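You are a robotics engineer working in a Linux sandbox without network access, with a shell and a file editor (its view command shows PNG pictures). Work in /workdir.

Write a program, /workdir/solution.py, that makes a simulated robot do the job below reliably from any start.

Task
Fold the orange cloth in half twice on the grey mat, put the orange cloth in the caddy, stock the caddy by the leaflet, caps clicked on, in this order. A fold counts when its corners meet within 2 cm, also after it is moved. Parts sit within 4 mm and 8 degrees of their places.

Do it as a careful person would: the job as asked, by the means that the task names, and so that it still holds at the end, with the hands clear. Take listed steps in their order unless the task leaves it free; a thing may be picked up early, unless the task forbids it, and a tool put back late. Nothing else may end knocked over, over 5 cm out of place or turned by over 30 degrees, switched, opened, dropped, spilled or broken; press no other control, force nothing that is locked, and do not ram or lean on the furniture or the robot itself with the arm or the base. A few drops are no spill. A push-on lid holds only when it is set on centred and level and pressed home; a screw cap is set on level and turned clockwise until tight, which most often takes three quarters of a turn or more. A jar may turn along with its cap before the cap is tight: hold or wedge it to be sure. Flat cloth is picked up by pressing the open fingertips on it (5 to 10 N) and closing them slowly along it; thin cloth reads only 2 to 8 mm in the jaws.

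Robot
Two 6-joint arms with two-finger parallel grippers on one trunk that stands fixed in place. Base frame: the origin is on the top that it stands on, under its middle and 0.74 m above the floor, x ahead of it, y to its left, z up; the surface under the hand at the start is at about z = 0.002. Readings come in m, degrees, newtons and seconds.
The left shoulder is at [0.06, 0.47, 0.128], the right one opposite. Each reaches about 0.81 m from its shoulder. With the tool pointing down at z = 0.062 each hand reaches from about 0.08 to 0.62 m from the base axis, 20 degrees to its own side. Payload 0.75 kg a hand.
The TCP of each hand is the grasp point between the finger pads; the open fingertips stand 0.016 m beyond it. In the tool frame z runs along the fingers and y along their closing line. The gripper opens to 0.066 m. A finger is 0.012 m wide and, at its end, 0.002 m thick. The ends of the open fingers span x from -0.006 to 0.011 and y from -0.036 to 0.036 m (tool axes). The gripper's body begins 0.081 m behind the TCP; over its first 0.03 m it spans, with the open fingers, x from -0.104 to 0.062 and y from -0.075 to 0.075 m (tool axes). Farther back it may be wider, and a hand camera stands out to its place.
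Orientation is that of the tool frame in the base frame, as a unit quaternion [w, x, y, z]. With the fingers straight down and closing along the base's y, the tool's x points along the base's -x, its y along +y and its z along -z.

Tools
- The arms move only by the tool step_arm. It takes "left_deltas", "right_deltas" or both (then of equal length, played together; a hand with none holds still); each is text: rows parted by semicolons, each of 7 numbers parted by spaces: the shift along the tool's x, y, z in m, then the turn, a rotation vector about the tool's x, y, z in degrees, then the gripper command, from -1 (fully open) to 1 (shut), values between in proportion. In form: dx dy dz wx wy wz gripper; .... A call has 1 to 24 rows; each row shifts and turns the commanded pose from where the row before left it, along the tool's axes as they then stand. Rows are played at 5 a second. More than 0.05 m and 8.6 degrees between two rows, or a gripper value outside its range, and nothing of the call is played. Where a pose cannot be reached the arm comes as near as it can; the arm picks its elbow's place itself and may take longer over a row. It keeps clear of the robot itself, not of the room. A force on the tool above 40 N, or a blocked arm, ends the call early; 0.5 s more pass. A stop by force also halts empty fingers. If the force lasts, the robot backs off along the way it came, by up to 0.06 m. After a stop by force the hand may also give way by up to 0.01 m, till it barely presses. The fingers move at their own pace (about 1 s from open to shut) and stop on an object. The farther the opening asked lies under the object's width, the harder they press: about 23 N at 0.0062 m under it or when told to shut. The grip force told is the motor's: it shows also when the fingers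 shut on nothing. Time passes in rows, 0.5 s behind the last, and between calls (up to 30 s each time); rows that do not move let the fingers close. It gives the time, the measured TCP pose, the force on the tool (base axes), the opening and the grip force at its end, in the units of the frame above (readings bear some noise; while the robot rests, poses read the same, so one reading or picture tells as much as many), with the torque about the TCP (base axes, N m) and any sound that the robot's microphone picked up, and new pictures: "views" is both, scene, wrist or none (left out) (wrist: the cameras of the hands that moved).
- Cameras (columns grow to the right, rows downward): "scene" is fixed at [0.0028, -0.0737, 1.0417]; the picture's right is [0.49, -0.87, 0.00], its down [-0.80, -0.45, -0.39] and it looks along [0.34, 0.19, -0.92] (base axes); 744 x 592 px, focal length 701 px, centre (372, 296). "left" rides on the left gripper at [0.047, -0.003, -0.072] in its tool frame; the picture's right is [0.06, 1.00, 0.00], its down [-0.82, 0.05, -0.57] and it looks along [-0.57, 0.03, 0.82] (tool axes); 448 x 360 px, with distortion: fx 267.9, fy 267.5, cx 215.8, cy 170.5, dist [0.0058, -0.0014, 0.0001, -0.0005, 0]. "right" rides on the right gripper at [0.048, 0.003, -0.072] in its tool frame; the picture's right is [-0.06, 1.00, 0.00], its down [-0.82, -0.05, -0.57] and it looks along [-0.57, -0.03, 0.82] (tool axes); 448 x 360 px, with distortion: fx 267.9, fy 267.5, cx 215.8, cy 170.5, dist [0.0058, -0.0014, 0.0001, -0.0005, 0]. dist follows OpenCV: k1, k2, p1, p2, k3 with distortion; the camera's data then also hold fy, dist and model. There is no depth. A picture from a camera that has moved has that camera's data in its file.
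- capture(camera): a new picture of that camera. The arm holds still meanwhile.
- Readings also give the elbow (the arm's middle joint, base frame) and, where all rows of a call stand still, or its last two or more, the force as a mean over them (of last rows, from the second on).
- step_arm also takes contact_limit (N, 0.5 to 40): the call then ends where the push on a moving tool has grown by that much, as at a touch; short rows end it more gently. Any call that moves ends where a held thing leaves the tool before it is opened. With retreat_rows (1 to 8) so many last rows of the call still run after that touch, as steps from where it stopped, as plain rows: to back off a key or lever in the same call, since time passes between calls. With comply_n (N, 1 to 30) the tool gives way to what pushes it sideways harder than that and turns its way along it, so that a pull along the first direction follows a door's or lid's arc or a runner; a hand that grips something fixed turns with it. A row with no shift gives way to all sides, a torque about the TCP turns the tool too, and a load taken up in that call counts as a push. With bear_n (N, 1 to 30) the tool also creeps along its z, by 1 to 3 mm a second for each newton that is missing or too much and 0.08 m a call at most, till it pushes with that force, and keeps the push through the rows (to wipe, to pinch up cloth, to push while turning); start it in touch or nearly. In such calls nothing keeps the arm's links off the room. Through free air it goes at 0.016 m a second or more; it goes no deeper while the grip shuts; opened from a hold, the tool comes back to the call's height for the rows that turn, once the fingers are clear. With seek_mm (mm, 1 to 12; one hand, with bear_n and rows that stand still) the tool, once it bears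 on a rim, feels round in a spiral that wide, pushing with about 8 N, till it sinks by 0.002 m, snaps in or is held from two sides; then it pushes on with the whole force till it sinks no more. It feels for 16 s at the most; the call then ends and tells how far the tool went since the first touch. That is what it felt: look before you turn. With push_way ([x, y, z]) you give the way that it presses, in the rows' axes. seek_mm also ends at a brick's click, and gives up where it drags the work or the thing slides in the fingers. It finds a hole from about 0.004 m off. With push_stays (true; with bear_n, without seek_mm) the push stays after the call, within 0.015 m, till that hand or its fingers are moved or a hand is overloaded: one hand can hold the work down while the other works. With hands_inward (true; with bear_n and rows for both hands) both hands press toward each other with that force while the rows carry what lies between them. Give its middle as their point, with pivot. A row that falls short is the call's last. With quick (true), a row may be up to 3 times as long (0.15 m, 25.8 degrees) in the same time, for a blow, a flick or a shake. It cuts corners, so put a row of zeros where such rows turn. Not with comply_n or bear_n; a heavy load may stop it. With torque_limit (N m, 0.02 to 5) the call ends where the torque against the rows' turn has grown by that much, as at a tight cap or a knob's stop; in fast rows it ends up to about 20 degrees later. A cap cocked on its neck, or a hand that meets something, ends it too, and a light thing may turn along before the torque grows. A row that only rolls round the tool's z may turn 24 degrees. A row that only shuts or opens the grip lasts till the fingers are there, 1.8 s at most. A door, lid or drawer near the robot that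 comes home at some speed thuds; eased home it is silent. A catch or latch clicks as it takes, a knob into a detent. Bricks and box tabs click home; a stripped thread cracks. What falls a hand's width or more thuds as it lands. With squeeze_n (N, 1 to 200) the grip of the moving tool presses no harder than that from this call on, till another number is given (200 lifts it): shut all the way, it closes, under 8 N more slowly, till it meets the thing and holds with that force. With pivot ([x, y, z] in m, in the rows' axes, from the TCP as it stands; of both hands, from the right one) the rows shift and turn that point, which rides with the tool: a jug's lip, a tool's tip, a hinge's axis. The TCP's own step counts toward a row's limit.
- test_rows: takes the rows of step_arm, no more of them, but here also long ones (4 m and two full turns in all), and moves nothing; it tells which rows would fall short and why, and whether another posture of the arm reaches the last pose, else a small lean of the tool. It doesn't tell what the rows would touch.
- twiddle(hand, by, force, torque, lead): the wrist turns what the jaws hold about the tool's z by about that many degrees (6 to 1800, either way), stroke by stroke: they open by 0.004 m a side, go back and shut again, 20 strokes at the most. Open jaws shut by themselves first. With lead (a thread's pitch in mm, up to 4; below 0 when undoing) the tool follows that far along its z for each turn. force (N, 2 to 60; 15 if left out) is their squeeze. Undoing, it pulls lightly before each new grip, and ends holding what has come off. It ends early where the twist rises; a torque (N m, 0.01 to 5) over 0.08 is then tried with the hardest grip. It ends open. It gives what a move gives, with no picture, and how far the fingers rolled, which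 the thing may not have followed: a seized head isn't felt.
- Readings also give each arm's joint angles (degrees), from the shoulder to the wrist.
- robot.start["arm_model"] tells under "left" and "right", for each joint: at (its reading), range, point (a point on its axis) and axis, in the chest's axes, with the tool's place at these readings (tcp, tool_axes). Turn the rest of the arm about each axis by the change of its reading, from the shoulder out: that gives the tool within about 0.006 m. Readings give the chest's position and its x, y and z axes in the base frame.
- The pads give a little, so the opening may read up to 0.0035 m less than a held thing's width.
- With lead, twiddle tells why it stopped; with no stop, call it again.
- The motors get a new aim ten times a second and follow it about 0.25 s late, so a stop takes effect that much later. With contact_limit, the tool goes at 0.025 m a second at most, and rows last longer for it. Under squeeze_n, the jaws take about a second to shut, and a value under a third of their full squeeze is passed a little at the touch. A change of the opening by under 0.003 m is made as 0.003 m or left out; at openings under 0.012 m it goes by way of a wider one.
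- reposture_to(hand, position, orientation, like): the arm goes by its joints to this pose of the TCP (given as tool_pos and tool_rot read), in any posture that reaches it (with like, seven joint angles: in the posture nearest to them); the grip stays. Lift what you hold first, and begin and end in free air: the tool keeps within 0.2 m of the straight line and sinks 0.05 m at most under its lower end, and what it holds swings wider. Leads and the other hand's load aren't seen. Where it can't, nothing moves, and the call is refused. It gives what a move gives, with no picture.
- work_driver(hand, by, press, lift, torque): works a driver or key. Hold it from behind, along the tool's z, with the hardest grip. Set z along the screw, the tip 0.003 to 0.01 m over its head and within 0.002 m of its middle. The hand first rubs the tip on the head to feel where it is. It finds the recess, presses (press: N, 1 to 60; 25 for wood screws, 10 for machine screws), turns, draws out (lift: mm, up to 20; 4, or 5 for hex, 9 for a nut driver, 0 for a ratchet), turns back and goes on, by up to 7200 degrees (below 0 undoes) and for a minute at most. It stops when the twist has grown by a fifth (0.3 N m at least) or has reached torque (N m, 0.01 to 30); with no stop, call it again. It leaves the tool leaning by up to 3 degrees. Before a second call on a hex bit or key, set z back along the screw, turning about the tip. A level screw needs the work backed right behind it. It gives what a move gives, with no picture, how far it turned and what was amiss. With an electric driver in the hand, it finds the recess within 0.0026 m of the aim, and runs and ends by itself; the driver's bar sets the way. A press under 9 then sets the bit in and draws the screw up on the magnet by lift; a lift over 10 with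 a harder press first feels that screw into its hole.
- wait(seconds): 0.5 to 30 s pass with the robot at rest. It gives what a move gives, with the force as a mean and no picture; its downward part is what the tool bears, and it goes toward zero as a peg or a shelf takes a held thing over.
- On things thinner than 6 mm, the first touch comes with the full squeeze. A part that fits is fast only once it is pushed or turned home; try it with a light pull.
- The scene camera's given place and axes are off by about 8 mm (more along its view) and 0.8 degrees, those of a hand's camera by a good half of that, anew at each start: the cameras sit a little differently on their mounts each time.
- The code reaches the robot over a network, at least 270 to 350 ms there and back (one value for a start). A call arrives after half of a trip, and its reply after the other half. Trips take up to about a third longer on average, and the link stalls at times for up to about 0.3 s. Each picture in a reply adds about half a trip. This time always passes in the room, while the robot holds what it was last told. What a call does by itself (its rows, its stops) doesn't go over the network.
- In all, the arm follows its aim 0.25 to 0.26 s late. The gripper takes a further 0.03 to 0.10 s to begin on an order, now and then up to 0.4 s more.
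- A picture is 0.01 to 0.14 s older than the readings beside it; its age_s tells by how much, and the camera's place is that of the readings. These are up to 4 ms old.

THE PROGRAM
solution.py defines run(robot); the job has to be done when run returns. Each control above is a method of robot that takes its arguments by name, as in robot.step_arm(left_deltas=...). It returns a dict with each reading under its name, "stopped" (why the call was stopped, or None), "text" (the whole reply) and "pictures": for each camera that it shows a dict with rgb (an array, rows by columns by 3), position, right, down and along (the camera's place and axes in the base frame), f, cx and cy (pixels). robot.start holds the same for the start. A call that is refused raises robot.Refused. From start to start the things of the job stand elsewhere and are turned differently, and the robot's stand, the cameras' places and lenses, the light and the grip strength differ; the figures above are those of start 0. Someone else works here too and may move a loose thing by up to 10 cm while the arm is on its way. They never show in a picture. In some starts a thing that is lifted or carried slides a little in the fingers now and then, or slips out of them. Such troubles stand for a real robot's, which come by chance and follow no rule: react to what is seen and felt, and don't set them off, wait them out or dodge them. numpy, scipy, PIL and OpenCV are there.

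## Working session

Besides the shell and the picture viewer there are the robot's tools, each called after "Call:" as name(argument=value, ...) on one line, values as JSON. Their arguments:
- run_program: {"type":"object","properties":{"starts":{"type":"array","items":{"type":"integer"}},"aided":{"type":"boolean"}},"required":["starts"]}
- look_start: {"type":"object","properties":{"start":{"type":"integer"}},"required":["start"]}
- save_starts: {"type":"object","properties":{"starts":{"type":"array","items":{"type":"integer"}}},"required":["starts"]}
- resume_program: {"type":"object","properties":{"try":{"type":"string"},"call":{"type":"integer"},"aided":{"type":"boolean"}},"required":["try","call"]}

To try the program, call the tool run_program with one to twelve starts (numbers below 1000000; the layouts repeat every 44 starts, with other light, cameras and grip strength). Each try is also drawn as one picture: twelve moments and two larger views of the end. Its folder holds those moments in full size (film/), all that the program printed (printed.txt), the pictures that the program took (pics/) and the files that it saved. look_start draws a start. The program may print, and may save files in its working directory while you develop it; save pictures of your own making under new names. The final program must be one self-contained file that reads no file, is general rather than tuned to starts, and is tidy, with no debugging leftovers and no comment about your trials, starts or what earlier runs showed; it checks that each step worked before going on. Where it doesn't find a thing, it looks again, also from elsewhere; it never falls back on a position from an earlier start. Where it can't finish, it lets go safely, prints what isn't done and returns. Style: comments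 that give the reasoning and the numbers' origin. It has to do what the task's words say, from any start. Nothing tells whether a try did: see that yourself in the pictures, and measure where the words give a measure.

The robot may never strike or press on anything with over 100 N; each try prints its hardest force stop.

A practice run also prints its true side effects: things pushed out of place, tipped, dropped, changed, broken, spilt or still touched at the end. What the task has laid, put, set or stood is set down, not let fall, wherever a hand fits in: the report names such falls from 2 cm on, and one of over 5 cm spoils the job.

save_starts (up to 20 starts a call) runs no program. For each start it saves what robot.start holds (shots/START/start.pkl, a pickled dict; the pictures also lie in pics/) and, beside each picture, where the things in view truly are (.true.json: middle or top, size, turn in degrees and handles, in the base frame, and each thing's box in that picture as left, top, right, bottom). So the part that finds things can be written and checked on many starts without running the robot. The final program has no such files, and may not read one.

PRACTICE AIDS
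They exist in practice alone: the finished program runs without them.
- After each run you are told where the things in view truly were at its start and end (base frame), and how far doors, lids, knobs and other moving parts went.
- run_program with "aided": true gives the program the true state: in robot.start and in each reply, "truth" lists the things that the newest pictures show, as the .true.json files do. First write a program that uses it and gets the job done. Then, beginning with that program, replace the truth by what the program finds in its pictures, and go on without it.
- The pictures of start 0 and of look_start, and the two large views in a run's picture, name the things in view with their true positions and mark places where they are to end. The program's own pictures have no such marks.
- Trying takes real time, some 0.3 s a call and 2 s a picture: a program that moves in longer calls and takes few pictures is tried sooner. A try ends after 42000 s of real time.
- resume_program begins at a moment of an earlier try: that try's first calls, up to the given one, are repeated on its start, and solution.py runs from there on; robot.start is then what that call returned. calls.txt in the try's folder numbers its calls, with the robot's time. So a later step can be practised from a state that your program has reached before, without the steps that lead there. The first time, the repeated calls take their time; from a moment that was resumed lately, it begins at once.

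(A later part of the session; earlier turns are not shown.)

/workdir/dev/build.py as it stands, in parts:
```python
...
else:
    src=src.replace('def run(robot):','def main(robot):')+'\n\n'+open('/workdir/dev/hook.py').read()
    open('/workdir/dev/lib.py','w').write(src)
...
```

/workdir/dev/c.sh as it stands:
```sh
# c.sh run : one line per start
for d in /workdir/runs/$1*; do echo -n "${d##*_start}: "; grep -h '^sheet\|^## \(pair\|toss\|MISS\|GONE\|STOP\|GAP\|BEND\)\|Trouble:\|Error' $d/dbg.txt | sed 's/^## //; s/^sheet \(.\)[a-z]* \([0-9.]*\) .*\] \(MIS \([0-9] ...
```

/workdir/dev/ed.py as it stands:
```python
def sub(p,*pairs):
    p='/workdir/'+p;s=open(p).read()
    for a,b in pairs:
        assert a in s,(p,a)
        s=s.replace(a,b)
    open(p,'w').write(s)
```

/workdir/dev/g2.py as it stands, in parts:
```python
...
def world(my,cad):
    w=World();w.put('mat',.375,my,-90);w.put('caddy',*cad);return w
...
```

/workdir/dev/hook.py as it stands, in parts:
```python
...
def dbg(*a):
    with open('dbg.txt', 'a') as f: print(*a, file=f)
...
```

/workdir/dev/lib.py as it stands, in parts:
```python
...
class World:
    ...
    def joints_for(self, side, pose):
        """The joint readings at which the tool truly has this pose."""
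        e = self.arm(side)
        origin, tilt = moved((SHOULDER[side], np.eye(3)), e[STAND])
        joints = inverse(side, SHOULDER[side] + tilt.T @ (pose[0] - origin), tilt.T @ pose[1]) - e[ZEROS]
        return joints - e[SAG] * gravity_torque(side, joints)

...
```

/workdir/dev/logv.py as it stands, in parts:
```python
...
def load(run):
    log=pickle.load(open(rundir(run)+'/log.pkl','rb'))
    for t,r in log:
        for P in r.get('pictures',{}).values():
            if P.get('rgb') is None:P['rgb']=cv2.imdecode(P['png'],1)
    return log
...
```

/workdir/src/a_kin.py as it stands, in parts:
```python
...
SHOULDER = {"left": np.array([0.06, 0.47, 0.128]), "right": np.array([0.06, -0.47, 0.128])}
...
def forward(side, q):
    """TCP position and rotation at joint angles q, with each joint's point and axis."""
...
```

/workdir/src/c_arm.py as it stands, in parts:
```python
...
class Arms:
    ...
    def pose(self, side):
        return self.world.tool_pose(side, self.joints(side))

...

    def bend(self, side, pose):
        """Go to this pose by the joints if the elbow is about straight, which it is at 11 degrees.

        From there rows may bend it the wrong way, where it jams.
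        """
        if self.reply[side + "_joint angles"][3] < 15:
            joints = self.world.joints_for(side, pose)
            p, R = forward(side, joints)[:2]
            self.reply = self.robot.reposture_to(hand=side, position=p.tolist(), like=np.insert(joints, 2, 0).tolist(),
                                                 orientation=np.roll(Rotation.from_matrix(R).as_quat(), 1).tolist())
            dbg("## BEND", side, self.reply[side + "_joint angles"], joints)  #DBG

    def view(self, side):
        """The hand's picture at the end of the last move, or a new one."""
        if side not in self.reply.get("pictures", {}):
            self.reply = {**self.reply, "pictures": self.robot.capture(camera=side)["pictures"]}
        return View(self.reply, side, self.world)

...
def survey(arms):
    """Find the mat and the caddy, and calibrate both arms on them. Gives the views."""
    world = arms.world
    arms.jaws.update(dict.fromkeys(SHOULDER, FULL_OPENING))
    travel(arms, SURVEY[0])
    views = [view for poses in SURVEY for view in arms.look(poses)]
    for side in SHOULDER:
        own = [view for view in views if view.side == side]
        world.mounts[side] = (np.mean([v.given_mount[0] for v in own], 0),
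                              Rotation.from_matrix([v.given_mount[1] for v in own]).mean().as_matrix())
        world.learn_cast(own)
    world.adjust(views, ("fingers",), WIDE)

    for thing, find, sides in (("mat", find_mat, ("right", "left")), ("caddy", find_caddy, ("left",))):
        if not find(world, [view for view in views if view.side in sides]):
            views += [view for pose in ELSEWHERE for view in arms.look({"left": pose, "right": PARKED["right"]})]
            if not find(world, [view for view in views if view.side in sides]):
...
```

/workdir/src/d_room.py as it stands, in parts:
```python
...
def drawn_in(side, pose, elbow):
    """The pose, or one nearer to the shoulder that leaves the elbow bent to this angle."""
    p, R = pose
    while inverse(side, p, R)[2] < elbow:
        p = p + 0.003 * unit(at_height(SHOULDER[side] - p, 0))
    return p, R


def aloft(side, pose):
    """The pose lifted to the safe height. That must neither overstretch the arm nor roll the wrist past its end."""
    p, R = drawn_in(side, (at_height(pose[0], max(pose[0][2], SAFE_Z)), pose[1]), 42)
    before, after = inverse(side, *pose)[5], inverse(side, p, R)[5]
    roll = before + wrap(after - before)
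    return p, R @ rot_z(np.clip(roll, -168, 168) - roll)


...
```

```bash
cd /workdir; bash dev/c.sh 147 | cut -c1-700; grep -h "^sheet \(packet\|tray\)" runs/147_*/dbg.txt | sed 's/.*fur //' | tr '\n' ' '; echo; grep "## RESULT\|## LOST\|^stand\|^fallen" runs/147_*/dbg.txt | grep -v RESULT | cut -c1-200;  grep -n "stopped\|out of reach" runs/147_*/dbg.txt | sed 's/^runs.//; s/dbg.txt//; s/hand out of reach, approached as far as the arm can//' | cut -c1-330; grep -B8 -A6 "stopped" runs/147_start105/dbg.txt | cut -c1-150 | head -60
```

```text
100: l.284 P253b 0-2 l.451 P193f 0-1 l.901 l1.013 l1.009 s.527(16) p.270(15) t.257(15) 
101: l.276 P202b x-2 l.495 P195f 0-3 l.936 l1.011 s.530(6) p.266(13) t.259(11) 
102: l.399 P165f 3-2 l.968 l1.001 l1.020 l1.012 s.530(12) p.267(10) t.263(16) 
105: BEND right [64.5, 55.4, 0.0, 3.7, 0.1, 125.7, 64.4] [ 64.546 BEND right [57.1, 35.4, 0.0, 38.8, 6.7, 110.0, 50.8] [ 56.94 l.351 P172b x-x GONE l.350 P210f x-x l.933 l1.012 s.522(16) p.275(16) t.266(15) 
143: l.365 P176b 3-0 l.903 l.982 l1.025 s.535(11) p.272(13) t.269(14) 
94: l.299 P199b 0-2 l.425 P158f 0-1 l.965 l1.000 s.526(22) p.260(33) t.257(14) 
0 0 0 0 663 1 0 0 0 0 1 0 
runs/147_start102/dbg.txt:## LOST bottle held stopped in row 5 (left hand): the held thing left the tool; the commanded pose is now the measured one
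runs/147_start102/dbg.txt:fallen bottle [0.2292 0.3246 0.    ] 0.64 [ 0.0094 -1.      0.0027] {'name': 'white spray bottle', 'centre': [0.225, 0.319, 0.016], 'size': [0.032, 0.032, 0.096], 'yaw': -179
runs/147_start102/dbg.txt:stand bottle 2 90 -10 48 [0.34 0.4  0.  ] 90
runs/147_start102/dbg.txt:fallen bottle [0.34 0.4  0.  ] 0.53 [-0.  0.  1.] {'name': 'white spray bottle', 'centre': [0.335, 0.401, 0.048], 'size': [0.032, 0.032, 0.096], 'yaw': 151.0, 'tilt': 0, 'foo
runs/147_start105/dbg.txt:## LOST black cap pick None
runs/147_start105/dbg.txt:## LOST lid pick stopped in row 2 (left hand): the force on the tool passed its limit at 40 N (the readings are from after the stop); the commanded pose is now the measured o
runs/147_start143/dbg.txt:## LOST pot pick None
runs/147_start94/dbg.txt:## LOST pot pick None
147_start102/:334:179  511 l n17 [0.2309 0.3727 0.1638] e [-243.4  162.   -10.2   -0.     0.3   22.2] F [1.6, -0.9, -2.7] op 0.0 17.9  ['stopped in row 5 (left hand): the held thing left the tool; the commanded pose is now the measured one']
147_start102/:335:## LOST bottle held stopped in row 5 (left hand): the held thing left the tool; the commanded pose is now the measured one
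147_start105/:2:  2    4 l n8 [0.3256 0.4195 0.2545] e [ 1.1 -0.4 -0.3 -0.1 -0.2  0.4] F [0.2, -0.4, 0.8] op 0.0659 0.1  ['stopped in row 8 (right hand): the arm was blocked; the commanded pose is now the measured one']
147_start105/:3:  2    4 r n8 [ 0.3152 -0.0242  0.2204] e [ 49.4 135.4 -34.    3.5  -4.9  -4.8] F [5.5, 10.5, 8.5] op 0.0659 0.0  ['stopped in row 8 (right hand): the arm was blocked; the commanded pose is now the measured one']
147_start105/:4:  3    6 l n6 [0.3256 0.4195 0.2545] e [ 1.1 -0.4 -0.3 -0.1 -0.2  0.4] F [0.6, 0.0, 1.2] op 0.0659 0.0  ['right : row 1 (row 1: joint 3, 5 at its end (1 is at the shoulder); short by 0.029 m and 1.0 degrees)']
147_start105/:5:  3    6 r n6 [ 0.3153 -0.0242  0.2201] e [ 49.5 135.4 -34.3   3.5  -4.8  -4.8] F [7.0, 10.8, 7.9] op 0.0659 0.2  ['right : row 1 (row 1: joint 3, 5 at its end (1 is at the shoulder); short by 0.029 m and 1.0 degrees)']
147_start105/:6:  4    7 l n11 [0.3226 0.4016 0.2537] e [ 28.2 161.6  -1.1   0.   -0.1   0.1] F [-2.8, 0.9, -1.5] op 0.0659 0.1  ['right : row 1 (row 1: joint 3, 5 at its end (1 is at the shoulder); short by 0.028 m and 3.0 degrees)']
147_start105/:7:  4    7 r n11 [ 0.3153 -0.0242  0.2199] e [ 69.5 275.4 -34.5   4.7  -3.8 -34.9] F [5.9, 9.5, 8.1] op 0.0659 0.1  ['right : row 1 (row 1: joint 3, 5 at its end (1 is at the shoulder); short by 0.028 m and 3.0 degrees)']
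147_start105/:8:  5    8 l n16 [0.3229 0.3877 0.2532] e [ -1.6 187.4  -1.6   0.   -0.3  47. ] F [-4.8, 1.2, -3.6] op 0.0659 0.0  ['right : row 1 (row 1: joint 3, 5 at its end (1 is at the shoulder); short by 0.022 m and 6.0 degrees)']
147_start105/:9:  5    8 r n16 [ 0.3153 -0.024   0.2199] e [-40.5 315.6 -34.5   6.3  -1.6 -84.8] F [6.2, 9.9, 8.7] op 0.0659 0.0  ['right : row 1 (row 1: joint 3, 5 at its end (1 is at the shoulder); short by 0.022 m and 6.0 degrees)']
147_start105/:10:  6   10 l n19 [0.3225 0.3841 0.2539] e [ 57.6  63.5  -0.8  -2.1  -0.3 101.2] F [5.0, -1.8, 3.2] op 0.0659 0.1  ['right : row 1 (row 1: joint 3, 5 at its end (1 is at the shoulder); short by 0.013 m and 1.0 degrees)']
147_start105/:11:  6   10 r n19 [ 0.3153 -0.024   0.2197] e [119.5 195.6 -34.7   2.6  -5.5  15.1] F [5.2, 10.2, 6.9] op 0.0659 0.2  ['right : row 1 (row 1: joint 3, 5 at its end (1 is at the shoulder); short by 0.013 m and 1.0 degrees)']
147_start105/:12:  7   11 l n24 [0.3219 0.3863 0.2536] e [ 26.7 -34.6  -1.   -3.4   1.1 135.3] F [4.6, -0.9, 3.5] op 0.0659 0.1  ['right : row 1 (row 1: joint 3, 5 at its end (1 is at the shoulder); short by 0.01 m and 5.0 degrees)']
147_start105/:13:  7   11 r n24 [ 0.3158 -0.0242  0.2182] e [ -80.   235.4  -36.2    7.3    0.6 -124.9] F [8.4, 14.0, 9.1] op 0.0659 0.1  ['right : row 1 (row 1: joint 3, 5 at its end (1 is at the shoulder); short by 0.01 m and 5.0 degrees)']
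147_start105/:14: 10   13 l n19 [0.3255 0.3862 0.2518] e [-89.8  24.9  -2.8  -3.6   0.5  99.8] F [-4.2, 1.5, -3.3] op 0.0659 0.1  ['right : row 1 (row 1: joint 3, 5 at its end (1 is at the shoulder); short by 0.01 m and 3.0 degrees)']
147_start105/:15: 10   13 r n19 [ 0.3159 -0.0243  0.218 ] e [ 20.1 195.4 -36.4   5.3  -3.2 -54.8] F [5.0, 7.9, 5.9] op 0.0659 0.0  ['right : row 1 (row 1: joint 3, 5 at its end (1 is at the shoulder); short by 0.01 m and 3.0 degrees)']
147_start105/:18: 11   20 r n8 [ 0.3219 -0.0303  0.2231] e [100.7  61.9  78.5  -4.7  33.8 -18.3] F [5.7, 8.0, 5.2] op 0.0659 0.0  ['right : row 1 (row 1: joint 3, 5 at its end (1 is at the shoulder); short by 0.022 m and 6.0 degrees)']
147_start105/:19: 12   21 r n13 [ 0.3227 -0.0302  0.2203] e [-111.6  103.2   75.7   -9.8   17.7  -68.5] F [-2.6, -3.0, -4.0] op 0.0659 0.1  ['right : row 1 (row 1: joint 3, 5 at its end (1 is at the shoulder); short by 0.015 m and 6.0 degrees)']
147_start105/:20: 13   22 r n8 [ 0.3227 -0.0303  0.2204] e [179.6 -59.4  75.8   3.3   8.8   7.3] F [-2.1, -3.2, -4.5] op 0.0659 0.2  ['right : row 1 (row 1: joint 3, 5 at its end (1 is at the shoulder); short by 0.031 m and 2.0 degrees)']
147_start105/:21: 14   23 r n13 [ 0.3227 -0.0303  0.2205] e [153.1 160.9  75.9 -14.9  26.5 -60.7] F [-2.1, -3.2, -4.2] op 0.0659 0.1  ['right : row 1 (row 1: joint 3, 5 at its end (1 is at the shoulder); short by 0.023 m and 7.0 degrees)']
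147_start105/:22: 15   24 r n24 [ 0.324  -0.0307  0.2192] e [ -19.6   22.8   74.7   -8.9    7.6 -130.7] F [0.0, 0.5, -1.2] op 0.0659 0.0  ['right : row 1 (row 1: joint 3, 5 at its end (1 is at the shoulder); short by 0.003 m and 4.0 degrees)']
147_start105/:23: 16   26 r n7 [ 0.324  -0.0308  0.2195] e [-73.4 140.8  75.    3.7  -6.3  10. ] F [0.3, 0.0, -0.8] op 0.0659 0.1  ['right : row 1 (row 1: joint 3, 5 at its end (1 is at the shoulder); short by 0.033 m and 2.0 degrees)']
147_start105/:24: 17   27 r n14 [ 0.324  -0.0308  0.2197] e [-87.5 334.1  75.2 -13.7  21.3 -67.9] F [0.6, 0.7, -1.1] op 0.0659 0.1  ['right : row 1 (row 1: joint 3, 5 at its end (1 is at the shoulder); short by 0.028 m and 6.0 degrees)']
147_start105/:25: 18   28 r n14 [ 0.3239 -0.0307  0.2199] e [ 48.6 408.9 -34.7   1.5   9.1 -13.4] F [0.6, 0.0, -0.7] op 0.0659 0.1  ['right : row 1 (row 1: joint 3, 5 at its end (1 is at the shoulder); short by 0.031 m and 2.0 degrees)']
147_start105/:412:240  591 l n5 [0.3357 0.2678 0.0468] e [ 5.9 -3.9 14.3 -1.4 -2.1  0.1] F [-2.4, 2.1, 7.0] op 0.04 8.4  ['stopped in row 5 (left hand): the force on the tool passed its limit at 40 N (the readings are from after the stop); the commanded pose is now the measured one']
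147_start105/:413:at 3 [-7.2  1.9 12.2] 7.0 stopped in r 1
147_start105/:592:348  789 l n2 [0.1763 0.3546 0.0058] e [ 0.1 -0.3  2.4  0.  -0.2  0.1] F [1.6, -0.8, -0.6] op 0.0534 0.0  ['stopped in row 2 (left hand): the force on the tool passed its limit at 40 N (the readings are from after the stop); the commanded pose is now the measured one']
147_start105/:593:## LOST lid pick stopped in row 2 (left hand): the force on the tool passed its limit at 40 N (the readings are from after the stop); the commanded pose is now the measured one
## BEND right [64.5, 55.4, 0.0, 3.7, 0.1, 125.7, 64.4] [ 64.5462  33.5986  43.6283   0.0138 103.5417  64.3201]
  2    4 l n8 [0.3256 0.4195 0.2545] e [ 1.1 -0.4 -0.3 -0.1 -0.2  0.4] F [0.2, -0.4, 0.8] op 0.0659 0.1  ['stopped in row 8 (right hand): the arm was 
  2    4 r n8 [ 0.3152 -0.0242  0.2204] e [ 49.4 135.4 -34.    3.5  -4.9  -4.8] F [5.5, 10.5, 8.5] op 0.0659 0.0  ['stopped in row 8 (right hand): the
  3    6 l n6 [0.3256 0.4195 0.2545] e [ 1.1 -0.4 -0.3 -0.1 -0.2  0.4] F [0.6, 0.0, 1.2] op 0.0659 0.0  ['right hand out of reach, approached as far a
  3    6 r n6 [ 0.3153 -0.0242  0.2201] e [ 49.5 135.4 -34.3   3.5  -4.8  -4.8] F [7.0, 10.8, 7.9] op 0.0659 0.2  ['right hand out of reach, approache
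  4    7 l n11 [0.3226 0.4016 0.2537] e [ 28.2 161.6  -1.1   0.   -0.1   0.1] F [-2.8, 0.9, -1.5] op 0.0659 0.1  ['right hand out of reach, approached
  4    7 r n11 [ 0.3153 -0.0242  0.2199] e [ 69.5 275.4 -34.5   4.7  -3.8 -34.9] F [5.9, 9.5, 8.1] op 0.0659 0.1  ['right hand out of reach, approache
  5    8 l n16 [0.3229 0.3877 0.2532] e [ -1.6 187.4  -1.6   0.   -0.3  47. ] F [-4.8, 1.2, -3.6] op 0.0659 0.0  ['right hand out of reach, approached
  5    8 r n16 [ 0.3153 -0.024   0.2199] e [-40.5 315.6 -34.5   6.3  -1.6 -84.8] F [6.2, 9.9, 8.7] op 0.0659 0.0  ['right hand out of reach, approache
--
235  584 l n3 [0.331  0.2695 0.0516] e [ 0.2 -1.2  4.3 -0.2 -0.3  0.6] F [-0.9, 1.4, 8.8] op 0.0397 9.0  
at  [-1.4 -0.6 17.3] 8.8  1
236  585 l n3 [0.3291 0.2699 0.0556] e [-1.9  0.3 -1.   0.1  0.1 -0. ] F [1.1, 0.0, -3.9] op 0.0397 8.3  
237  587 l n2 [0.3285 0.2704 0.0559] e [-1.7 -0.8  1.3 -0.1 -0.   0.2] F [-0.4, 0.3, 0.9] op 0.0397 8.1  
238  588 l n3 [0.3315 0.2717 0.0518] e [ 1.3  0.5  0.5 -0.1 -0.1  0.3] F [0.5, -0.4, 1.8] op 0.0397 8.1  
at  [ 0.   1.3 17.5] 1.8  1
239  589 l n3 [0.3319 0.2714 0.0495] e [ 1.6  0.3  2.2 -0.3 -0.4  0.2] F [-2.3, 0.3, 15.5] op 0.04 9.5  
at  [-0.7  1.4 15.2] 15.5  1
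240  591 l n5 [0.3357 0.2678 0.0468] e [ 5.9 -3.9 14.3 -1.4 -2.1  0.1] F [-2.4, 2.1, 7.0] op 0.04 8.4  ['stopped in row 5 (left hand): the force on th
at 3 [-7.2  1.9 12.2] 7.0 stopped in r 1
241  593 l n3 [0.3353 0.2678 0.0504] e [-0.4  0.1 -1.4  0.1  0.2 -0.1] F [-0.8, -0.6, -1.3] op 0.0397 8.3  
242  594 l n2 [0.333  0.2694 0.0513] e [ 2.1 -0.3  1.5 -0.3 -0.4 -0.1] F [-1.9, 1.9, 2.2] op 0.0394 9.0  
243  596 l n3 [0.3317 0.2686 0.0496] e [ 0.9 -1.1  2.3 -0.1 -0.1  0.4] F [-1.2, 1.7, 12.7] op 0.0397 11.0  
at  [-2.4 -0.8 15.3] 12.7  1
244  597 l n5 [0.3316 0.2663 0.0406] e [ 1.7 -4.1  8.  -0.7 -0.6  0.6] F [-1.4, 0.6, 19.8] op 0.041 10.3  
at 3 [-4.2 -2.5  6.2] 19.8  1
--
## RESULT pot [ 0.3 -1.   0. ] 0 caddy [0.42, 0.249] -90.0
## lid
saved prelid 344 778.7
345  783 l n16 [0.1426 0.3838 0.179 ] e [-0.9 -1.4 -1.  -0.2 -0.   0.2] F [2.6, -1.6, 1.6] op 0.0656 0.1  
see lid [ 4.2 -1.6 -0.1] 0.95
346  786 l n8 [0.1771 0.3548 0.0321] e [ 1.4 -0.3  5.1 -0.1  0.2 -0.2] F [0.1, -0.5, 3.7] op 0.0534 0.0  
see lid [ 0.5 -0.1 -0.5] 0.95
347  788 l n3 [0.1765 0.3552 0.0108] e [ 0.2  0.2 -0.7  0.2 -0.3  0.5] F [1.2, 0.7, 2.3] op 0.0534 0.2  
348  789 l n2 [0.1763 0.3546 0.0058] e [ 0.1 -0.3  2.4  0.  -0.2  0.1] F [1.6, -0.8, -0.6] op 0.0534 0.0  ['stopped in row 2 (left hand): the force on
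## LOST lid pick stopped in row 2 (left hand): the force on the tool passed its limit at 40 N (the readings are from after the stop); the commanded po
{'name': 'green pot lid', 'centre': [0.165, 0.356, 0.008], 'size': [0.036, 0.036, 0.015], 'yaw': -104.0, 'tilt': 0, 'foot_top_z': [0.0, 0.015]}
350  793 l n16 [0.3246 0.4168 0.2541] e [ 0.3 -3.2 -0.8 -0.3  0.2 -0.4] F [-3.8, 1.2, -4.6] op 0.0656 0.0  
351  796 l n8 [0.2944 0.2421 0.2545] e [ 0.   1.9 -0.4  0.6 -0.1  0.1] F [-3.6, 4.3, -3.5] op 0.0656 0.0  
352  799 l n11 [0.3266 0.2044 0.2575] e [ 0.1  0.2  2.7 -0.3 -0.3  0. ] F [-5.0, 4.3, -4.5] op 0.0656 0.0  
353  803 l n13 [0.2723 0.3248 0.2541] e [ 0.5 -0.4 -0.7 -0.2  0.3  0.1] F [3.4, -3.1, 3.6] op 0.0656 0.2  
354  806 l n9 [0.304  0.4233 0.2553] e [-0.8  0.5  0.5  0.   0.   0.1] F [3.6, -1.9, 3.1] op 0.0656 0.1  
```

View /workdir/runs/147_start105/film.png

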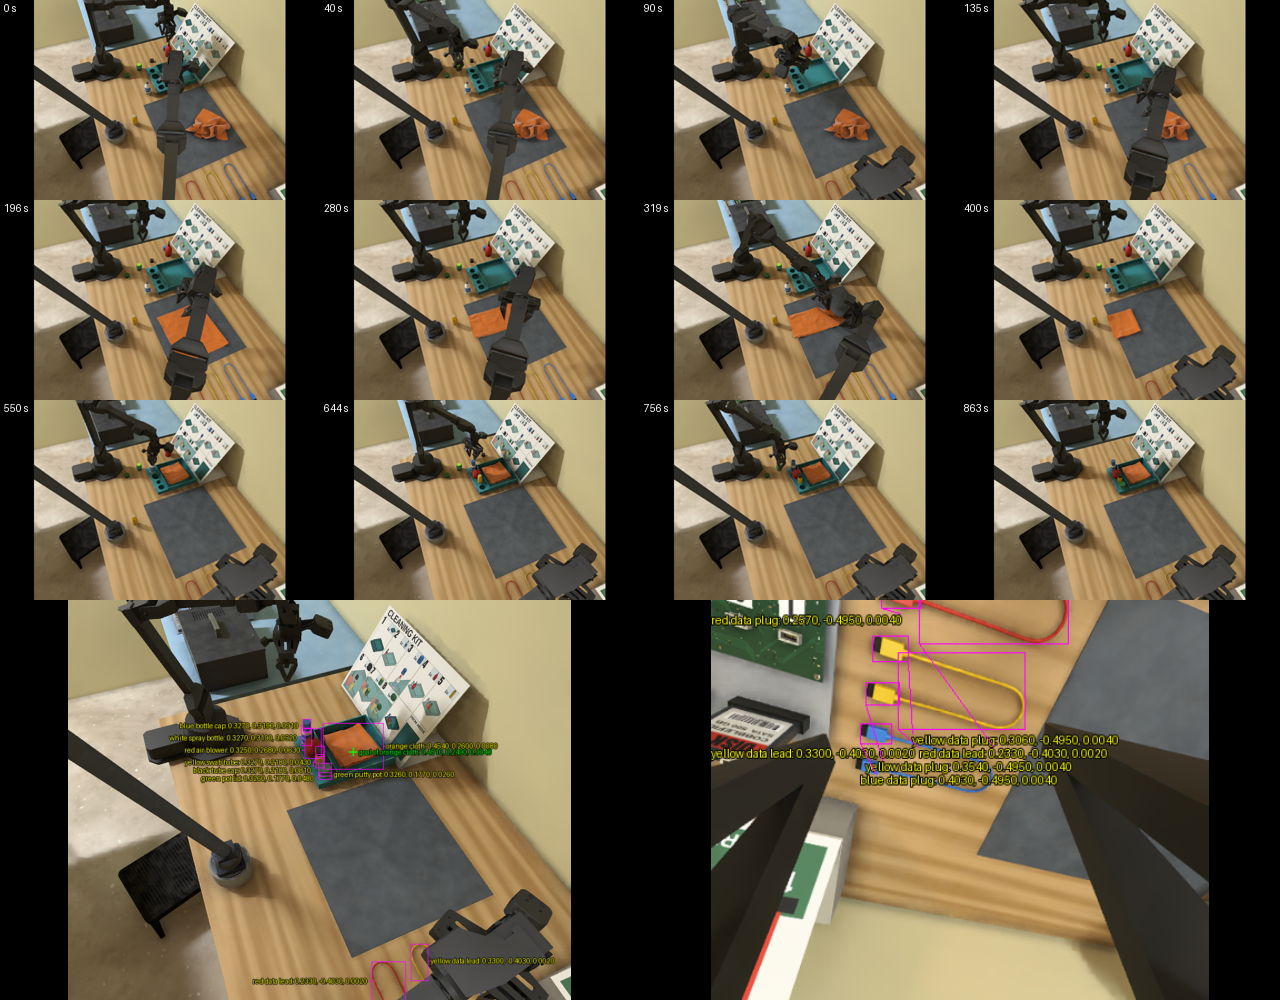

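```bash
cd /workdir; python - <<'EOF'
import sys;sys.path.insert(0,'dev')
import pickle
log=pickle.load(open('runs/147_start105/log.pkl','rb'))
for i,(t,r) in enumerate(log):
    if r.get('_call',('',))[0]=='reposture_to':
        print(i,r['_call'],'\n',[l[:300] for l in r['text'].split('\n') if not l.startswith(('left','chest','truth'))], log[i-1][1]['right_joint angles'],log[i-1][1]['right_tool_pos'])
EOF
```

```text
1 ('reposture_to', {'hand': 'right', 'position': [0.2771980923366934, -0.013580232537227926, 0.2113000000000001], 'like': [64.54616895480765, 33.598580077898625, 0.0, 43.62834158592063, 0.01375218633053237, 103.54165216649548, 64.32011657274415], 'orientation': [-0.002999926502700983, -0.0019999510018006753, 0.9999755009003383, -0.005999853005402047]}) 
 ['time_s: 1.6', 'right_tool_pos: [0.2841, 0.0009, 0.2046]', 'right_tool_rot: [-0.018, -0.002, 0.999, -0.038]', 'right_contact_force: [9.4, 19.9, 12.9]', 'right_torque: [0.16, -0.07, 0.03]', 'right_opening: 0.0659', 'right_grasp_force: 0.0', 'right_joint angles: [64.5, 55.4, 0.0, 3.7, 0.1, 125.7, 64.4]', 'right_elbow: [0.181, -0.217, 0.2491]'] [64.5, 52.0, 0.0, 9.1, 0.1, 119.8, 64.4] [0.2888, 0.0108, 0.2113]
27 ('reposture_to', {'hand': 'right', 'position': [0.3088139785841773, -0.04904061458854439, 0.23381831973565548], 'like': [56.9438627940142, 31.33623868111765, 0.0, 43.34385782650761, 6.341195803129059, 107.42031474882624, 50.759505898813536], 'orientation': [-0.05364622125764172, -0.069416564943081, 0.9960071941246783, 0.016525516880399712]}) 
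 ['time_s: 60.8', 'right_tool_pos: [0.3113, -0.0417, 0.2224]', 'right_tool_rot: [-0.066, -0.072, 0.995, 0.003]', 'right_contact_force: [2.3, 3.3, 2.1]', 'right_torque: [0.27, -0.16, -0.04]', 'right_opening: 0.0659', 'right_grasp_force: 0.1', 'right_joint angles: [57.1, 35.4, 0.0, 38.8, 6.7, 110.0, 50.8]', 'right_elbow: [0.1811, -0.283, 0.3379]', 'stops so far: 1'] [57.1, 51.7, 0.0, 5.0, 7.8, 125.2, 54.0] [0.3217, -0.0249, 0.2337]
```

```bash
cd /workdir; cat > /tmp/e4.py <<'EOF'
import sys,re; sys.path.insert(0,'/workdir/dev')
from ed import sub
s=open('/workdir/src/c_arm.py').read()
a=s.index('    def bend(self');b=s.index('    def view(self')
s=s[:a]+'''    def reposture(self, side, pose):
        joints = self.world.joints_for(side, pose)
        p, R = forward(side, joints)[:2]
        self.reply = self.robot.reposture_to(hand=side, position=p.tolist(), like=np.insert(joints, 2, 0).tolist(),
                                             orientation=np.roll(Rotation.from_matrix(R).as_quat(), 1).tolist())
        dbg("## BEND", side, self.reply[side + "_joint angles"][3])  #DBG

'''+s[b:]
open('/workdir/src/c_arm.py','w').write(s)
sub('src/d_room.py',
 ('''    for side in SHOULDER:
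        arms.bend(side, aloft(side, arms.pose(side)))
''','''    # Rows may bend a straight elbow (11 degrees) backward, where it jams. So it goes by its joints to
    # a pose that is too near to be reached that way.
    for side, elbow in itertools.product(SHOULDER, (70, 90)):
        if arms.reply[side + "_joint angles"][3] < 15:
            arms.reposture(side, drawn_in(side, aloft(side, arms.pose(side)), elbow))
'''))
EOF
python /tmp/e4.py; python dev/build.py dev; grep "^rel\|^pinch\|^sheet\|^cloth\|^theta\|^shift" runs/147_start94/dbg.txt | tail -32 | cut -c1-170; python dev/sv.py '147_start94' S_laid,S_strip,T_down,T_low,T_edges,S_packet,S_tray 5 .45
```

```text
sheet laid 1.000 [276, 281, 276, 276] [3, 2, 1, 4]  unseen 0 fur 0
theta [-6, 20, -10] 11/-34 4/-34 -3/-33 -7/-33 -7/-25 -7/-25 R 36/1
theta [-6, 20, -15] 11/-34 4/-34 -3/-33 -7/-33 -8/-33 -7/-25 R 39/-3
shift -0.1 50 50
shift -1.3 50 50
pinch left 0.0016
pinch right 0.0024
cloth [[203, -71, 16], [470, -110, 3], [479, -120, 12], [203, -94, 16]] 0.5 0.018 sides [ 23 270  16 277] diag [280 268]
sheet strip 0.526 [133, 288, 150, 282] [1, 6, 6, 2] MIS 22 unseen 0 fur 0
rel start [[17, 144, 12], [8, 135, 3], [-8, -135, 16], [15, -133, 16]]
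theta [-4, 20, -10] 12/-33 5/-34 -2/-33 -6/-33 -6/-25 -6/-25 R 36/2
rel down [[33, 120, 20], [9, 133, 15], [-8, -133, 16], [14, -131, 16]]
pinch 0.0024 0.0024
rel shut [[24, 132, 20], [19, 124, 14], [-9, -133, 16], [14, -131, 16]]
rel low [[18, -109, 25], [14, -104, 17], [-13, -136, 9], [11, -130, 14]]
pinch [0.0024, 0.0023] 0.0175
rel laid [[18, -120, 13], [16, -107, 12], [-13, -136, 7], [10, -132, 9]]
rel patted [[19, -121, 8], [17, -106, 11], [-13, -138, 6], [11, -132, 3]]
pinch edges 6.6 31.5
rel stroked [[16, -140, 8], [17, -128, 12], [-13, -138, 5], [10, -139, 3]]
pinch edges -0.3 11.5
rel stroked [[16, -140, 8], [18, -128, 12], [-13, -138, 5], [10, -140, 3]]
pinch edges -0.1 10.5
rel stroked [[15, -140, 7], [18, -128, 12], [-13, -138, 5], [10, -140, 3]]
pinch edges -0.0 10.5
rel stroked [[15, -140, 7], [18, -129, 12], [-13, -138, 5], [10, -140, 3]]
pinch edges -0.1 9.5
cloth [[200, -65, 5], [206, -98, 12], [196, -93, 7], [196, -88, 3]] 0.24 0.034 sides [23 33 12  6] diag [28 16]
sheet packet 0.260 [144, 135, 144, 143] [5, 3, 10, 5] MIS 33 unseen 0 fur 1
pinch 0.0032
cloth [[376, 147, 9], [386, 141, 17], [375, 145, 15], [375, 145, 11]] 0.25 0.029 sides [ 3 14 12  4] diag [ 6 13]
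sheet tray 0.257 [146, 142, 135, 140] [4, 6, 2, 12] MIS 14 unseen 0 fur 0
14
```

View /workdir/dev/v/a.png

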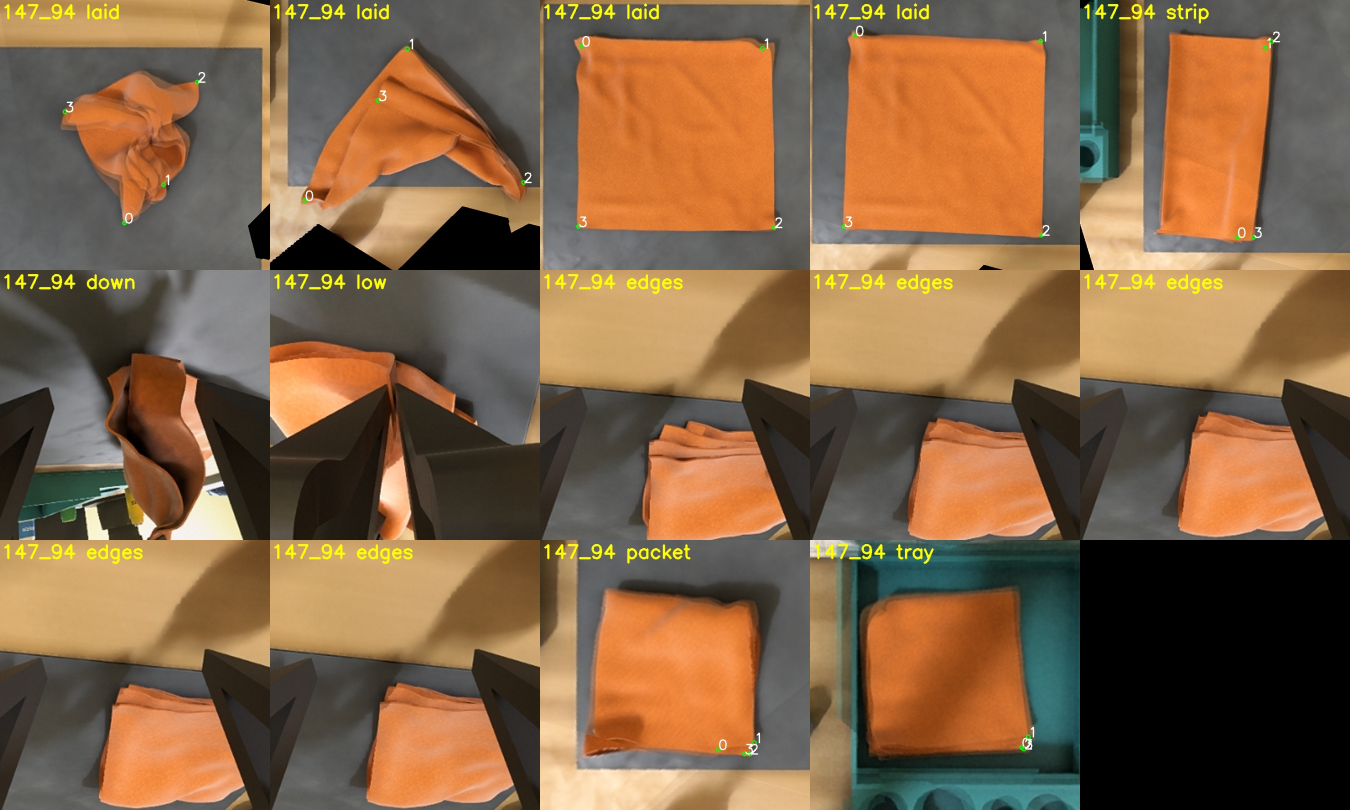

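```bash
cd /workdir; cat > dev/t31.py <<'EOF'
import glob,re,numpy as np
rows=[]
for d in sorted(glob.glob('/workdir/runs/*')):
    n=int(d.split('/')[-1].split('_')[0])
    if n<100:continue
    try:ls=[l for l in open(d+'/dbg.txt') if l.startswith('sheet ')]
    except Exception:continue
    P=[re.match(r'sheet (\w+) ([\d.]+) (\[.*?\]) (\[.*?\]) (?:MIS (\d+))?',l) for l in ls]
    for k,m in enumerate(P):
        if m and m[1]=='strip' and m[5] and .48<float(m[2])<.57:
            nxt=[int(q[5]) if q and q[5] and q[1]==t else None for q,t in zip(P[k+1:k+3],('packet','tray'))]
            rows.append((int(m[5]),d.split('/')[-1],m[2],m[3],m[4],nxt))
rows.sort(reverse=True)
print(len(rows),np.percentile([r[0] for r in rows],[25,50,75,90]))
for r in rows[:16]:print(*r)
print('good');g=np.array([eval(r[3])+eval(r[4]) for r in rows if r[0]<15]);print(np.percentile(np.c_[g,g[:,2]-g[:,0]],[0,5,50,95,100],axis=0).round())
EOF
python dev/t31.py
```

```text
73 [ 9.  11.  14.  16.8]
29 128_start0 0.530 [140, 285, 146, 288] [3, 13, 8, 4] [13, 17]
27 103_start16 0.552 [143, 297, 146, 287] [0, 18, 3, 3] []
22 147_start94 0.526 [133, 288, 150, 282] [1, 6, 6, 2] [33, 14]
19 145_start105 0.534 [142, 286, 150, 278] [2, 4, 9, 3] [168, 19]
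19 137_start58 0.528 [140, 290, 143, 283] [0, 5, 6, 0] [None, None]
19 137_start50 0.539 [142, 281, 149, 286] [4, 3, 9, 2] [20, 23]
19 103_start2 0.536 [140, 285, 147, 285] [4, 8, 4, 2] [279, None]
17 128_start2 0.530 [142, 286, 145, 280] [2, 7, 11, 2] [15, 15]
16 147_start105 0.522 [135, 291, 146, 280] [2, 11, 10, 0] [16, 15]
16 147_start100 0.527 [135, 285, 149, 283] [2, 7, 5, 2] [15, 15]
16 137_start52 0.534 [140, 285, 145, 286] [2, 3, 4, 2] [13, 15]
15 145_start98 0.532 [140, 285, 147, 283] [1, 3, 13, 2] []
15 137_start58 0.519 [138, 288, 142, 280] [1, 6, 6, 0] [17]
15 103_start7 0.540 [144, 286, 145, 285] [5, 7, 4, 2] [20]
14 145_start89 0.532 [140, 285, 147, 281] [1, 3, 6, 0] [8, 9]
14 137_start58 0.522 [139, 287, 142, 281] [1, 5, 8, 0] [19, None]
good
[[137. 279. 141. 279.   0.   1.   1.   0.  -1.]
 [137. 281. 142. 280.   0.   2.   2.   0.   2.]
 [141. 285. 147. 283.   2.   4.   7.   1.   6.]
 [143. 289. 148. 287.   4.   7.  13.   3.  10.]
 [144. 293. 149. 287.   5.  11.  14.   4.  11.]]
```

```bash
cd /workdir; for s in 145_start101 147_start101 145_start143 147_start143 145_start102 147_start102 147_start100 147_start94 147_start105 145_start92; do echo $s $(grep -B1 "^## way" runs/$s/dbg.txt | head -1 | python -c "
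import sys
p=eval(sys.stdin.read()[5:]);print(p[0],p[2],p[-1])" | tr -d "' ") $(grep "^sheet strip" runs/$s/dbg.txt | cut -c13-70) $(sed -n '/^## way/,/^sheet strip/p' runs/$s/dbg.txt | grep "^pinch" | cut -d' ' -f3); done
```

```text
145_start101 {l:[348,-12,-91,10,0],r:[342,-270,89,0,0]}{l:[206,-160,-6,5,-45],r:[463,-187,174,0,0]}{l:[226,28,-6,5,-45],r:[483,1,174,-20,-15]} 0.527 [137, 285, 145, 282] [2, 3, 3, 1] MIS 10 unseen 0 0.0022 0.0022
147_start101 {l:[331,-5,-86,5,0],r:[349,-265,94,0,0]}{l:[205,-160,-6,5,-45],r:[464,-187,174,0,0]}{l:[225,28,-6,5,-45],r:[484,1,174,-20,-15]} 0.530 [141, 282, 146, 282] [3, 4, 4, 0] MIS 6 unseen 0 fur 0.0022 0.0022
145_start143 {l:[306,1,-83,0,0],r:[337,-259,97,0,0]}{l:[199,-160,-6,5,-45],r:[459,-187,174,0,0]}{l:[218,28,-6,5,-30],r:[479,1,174,-20,-15]} 0.537 [142, 283, 147, 286] [1, 2, 2, 3] MIS 6 unseen 0 0.0022 0.0022
147_start143 {l:[320,16,-91,0,0],r:[318,-245,89,0,0]}{l:[199,-160,-6,5,-45],r:[458,-187,174,0,0]}{l:[219,28,-6,5,-30],r:[478,1,174,-20,-15]} 0.535 [141, 284, 145, 285] [2, 3, 1, 2] MIS 11 unseen 0 fu 0.0022 0.0021
145_start102 {l:[344,-50,-89,20,0],r:[348,-308,91,0,0]}{l:[205,-257,-30,45,-45],r:[462,-284,174,0,0]}{l:[225,-70,-6,10,-15],r:[482,-97,174,-10,0]} 0.531 [142, 286, 145, 279] [4, 3, 10, 1] MIS 8 unseen 0 0.0021 0.0023
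147_start102 {l:[331,-54,-91,20,0],r:[325,-313,89,0,0]}{l:[205,-258,-30,45,-45],r:[462,-285,174,0,0]}{l:[225,-70,-6,10,-15],r:[482,-97,174,-10,0]} 0.530 [142, 286, 144, 281] [4, 4, 8, 1] MIS 12 unseen 0 fu 0.0021 0.0023
147_start100 {l:[346,19,-90,5,0],r:[347,-242,90,0,0]}{l:[200,-160,-6,5,-45],r:[460,-187,174,0,0]}{l:[220,28,-6,5,-30],r:[480,1,174,-20,-15]} 0.527 [135, 285, 149, 283] [2, 7, 5, 2] MIS 16 unseen 0 fu 0.0014 0.002
147_start94 {l:[338,3,-92,5,0],r:[328,-256,88,0,0]}{l:[201,-160,-6,5,-45],r:[458,-187,174,0,0]}{l:[221,28,-6,15,-15],r:[478,1,174,-20,-15]} 0.526 [133, 288, 150, 282] [1, 6, 6, 2] MIS 22 unseen 0 fu 0.0016 0.0024
147_start105 {l:[323,4,-91,5,0],r:[321,-255,89,0,0]}{l:[187,-160,-6,20,-30],r:[445,-187,174,0,0]}{l:[207,28,-6,5,-15],r:[464,1,174,-10,-15]} 0.522 [135, 291, 146, 280] [2, 11, 10, 0] MIS 16 unseen 0 0.0022 0.0022
145_start92 {l:[340,9,-83,5,0],r:[371,-249,97,0,0]}{l:[218,-160,-6,5,-45],r:[476,-187,174,-5,0]}{l:[237,28,-6,5,-30],r:[496,1,174,-25,-15]} 0.528 [140, 281, 145, 285] [1, 2, 3, 2] MIS 6 unseen 0 0.0022 0.0022
```

```bash
cd /workdir; cat > dev/t32.py <<'EOF'
import glob,re,numpy as np
rows=[]
for d in sorted(glob.glob('/workdir/runs/*')):
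    n=int(d.split('/')[-1].split('_')[0])
    if n<90:continue
    try:T=open(d+'/dbg.txt').read()
    except Exception:continue
    for m in re.finditer(r'## way(.*?)\nsheet strip ([\d.]+) (\[.*?\]) (\[.*?\]) MIS (\d+)',T,re.S):
        p=re.findall(r'\npinch (left|right) ([\d.]+)',m[1]);lw=re.findall(r'laid with (\[.*?\])',m[1])
        if not p:continue
        last={a:float(b) for a,b in p};s=eval(m[3])
        rows.append((min(last.values()),int(m[5]),d.split('/')[-1],m[2],s[2]-s[0],[a[0]+b[-2:] for a,b in p],lw))
rows.sort()
for r in rows[:16]:print(*r)
print(len(rows));print('multi',[(r[5],r[1]) for r in rows if len(r[5])>2]);print('thick',[(r[0],r[1],r[2],r[6]) for r in rows if r[1]>16 and r[0]>.0018])
EOF
python dev/t32.py
```

```text
0.0014 16 147_start100 0.527 14 ['l14', 'r02'] ['[0.0014, 0.002]']
0.0016 22 147_start94 0.526 17 ['l16', 'r24'] ['[0.0013, 0.0024]']
0.0019 7 137_start50 0.530 11 ['l19', 'r22'] ['[0.0019, 0.0022]']
0.002 3 128_start0 0.524 7 ['l02', 'r24'] ['[0.002, 0.002]']
0.002 6 128_start16 0.528 4 ['l02', 'r23'] ['[0.0023, 0.0023]']
0.002 8 106_start9 0.526 10 ['l02', 'r02'] ['[0.002, 0.002]']
0.002 11 128_start0 0.527 3 ['l02', 'r02'] ['[0.002, 0.002]']
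0.002 13 137_start58 0.529 0 ['l02', 'r.0', 'r22'] ['[0.0022, 0.0022]']
0.002 14 106_start0 0.527 3 ['l02', 'r02'] ['[0.002, 0.002]']
0.002 29 128_start0 0.530 6 ['l24', 'r02'] ['[0.0024, 0.002]']
0.0021 7 128_start17 0.530 4 ['l23', 'r21'] ['[0.0021, 0.0021]']
0.0021 8 145_start102 0.531 3 ['l21', 'r23'] ['[0.0021, 0.0021]']
0.0021 10 121_start17 0.529 10 ['l21', 'r21'] ['[0.0021, 0.0023]']
0.0021 11 147_start143 0.535 4 ['l22', 'r21'] ['[0.0022, 0.0022]']
0.0021 12 147_start102 0.530 2 ['l21', 'r23'] ['[0.0021, 0.0021]']
0.0022 3 121_start2 0.536 8 ['l22', 'r23'] ['[0.0022, 0.0023]']
66
multi [(['l02', 'r.0', 'r22'], 13), (['l.0', 'l22', 'r22'], 11), (['l23', 'r.0', 'r23'], 11), (['l.0', 'l24', 'r24'], 11)]
thick [(0.002, 29, '128_start0', ['[0.0024, 0.002]']), (0.0022, 17, '128_start2', ['[0.0022, 0.0023]']), (0.0022, 19, '137_start50', ['[0.0022, 0.0022]']), (0.0022, 19, '137_start58', ['[0.0022, 0.0022]']), (0.0022, 19, '145_start105', ['[0.0022, 0.0019]'])]
```

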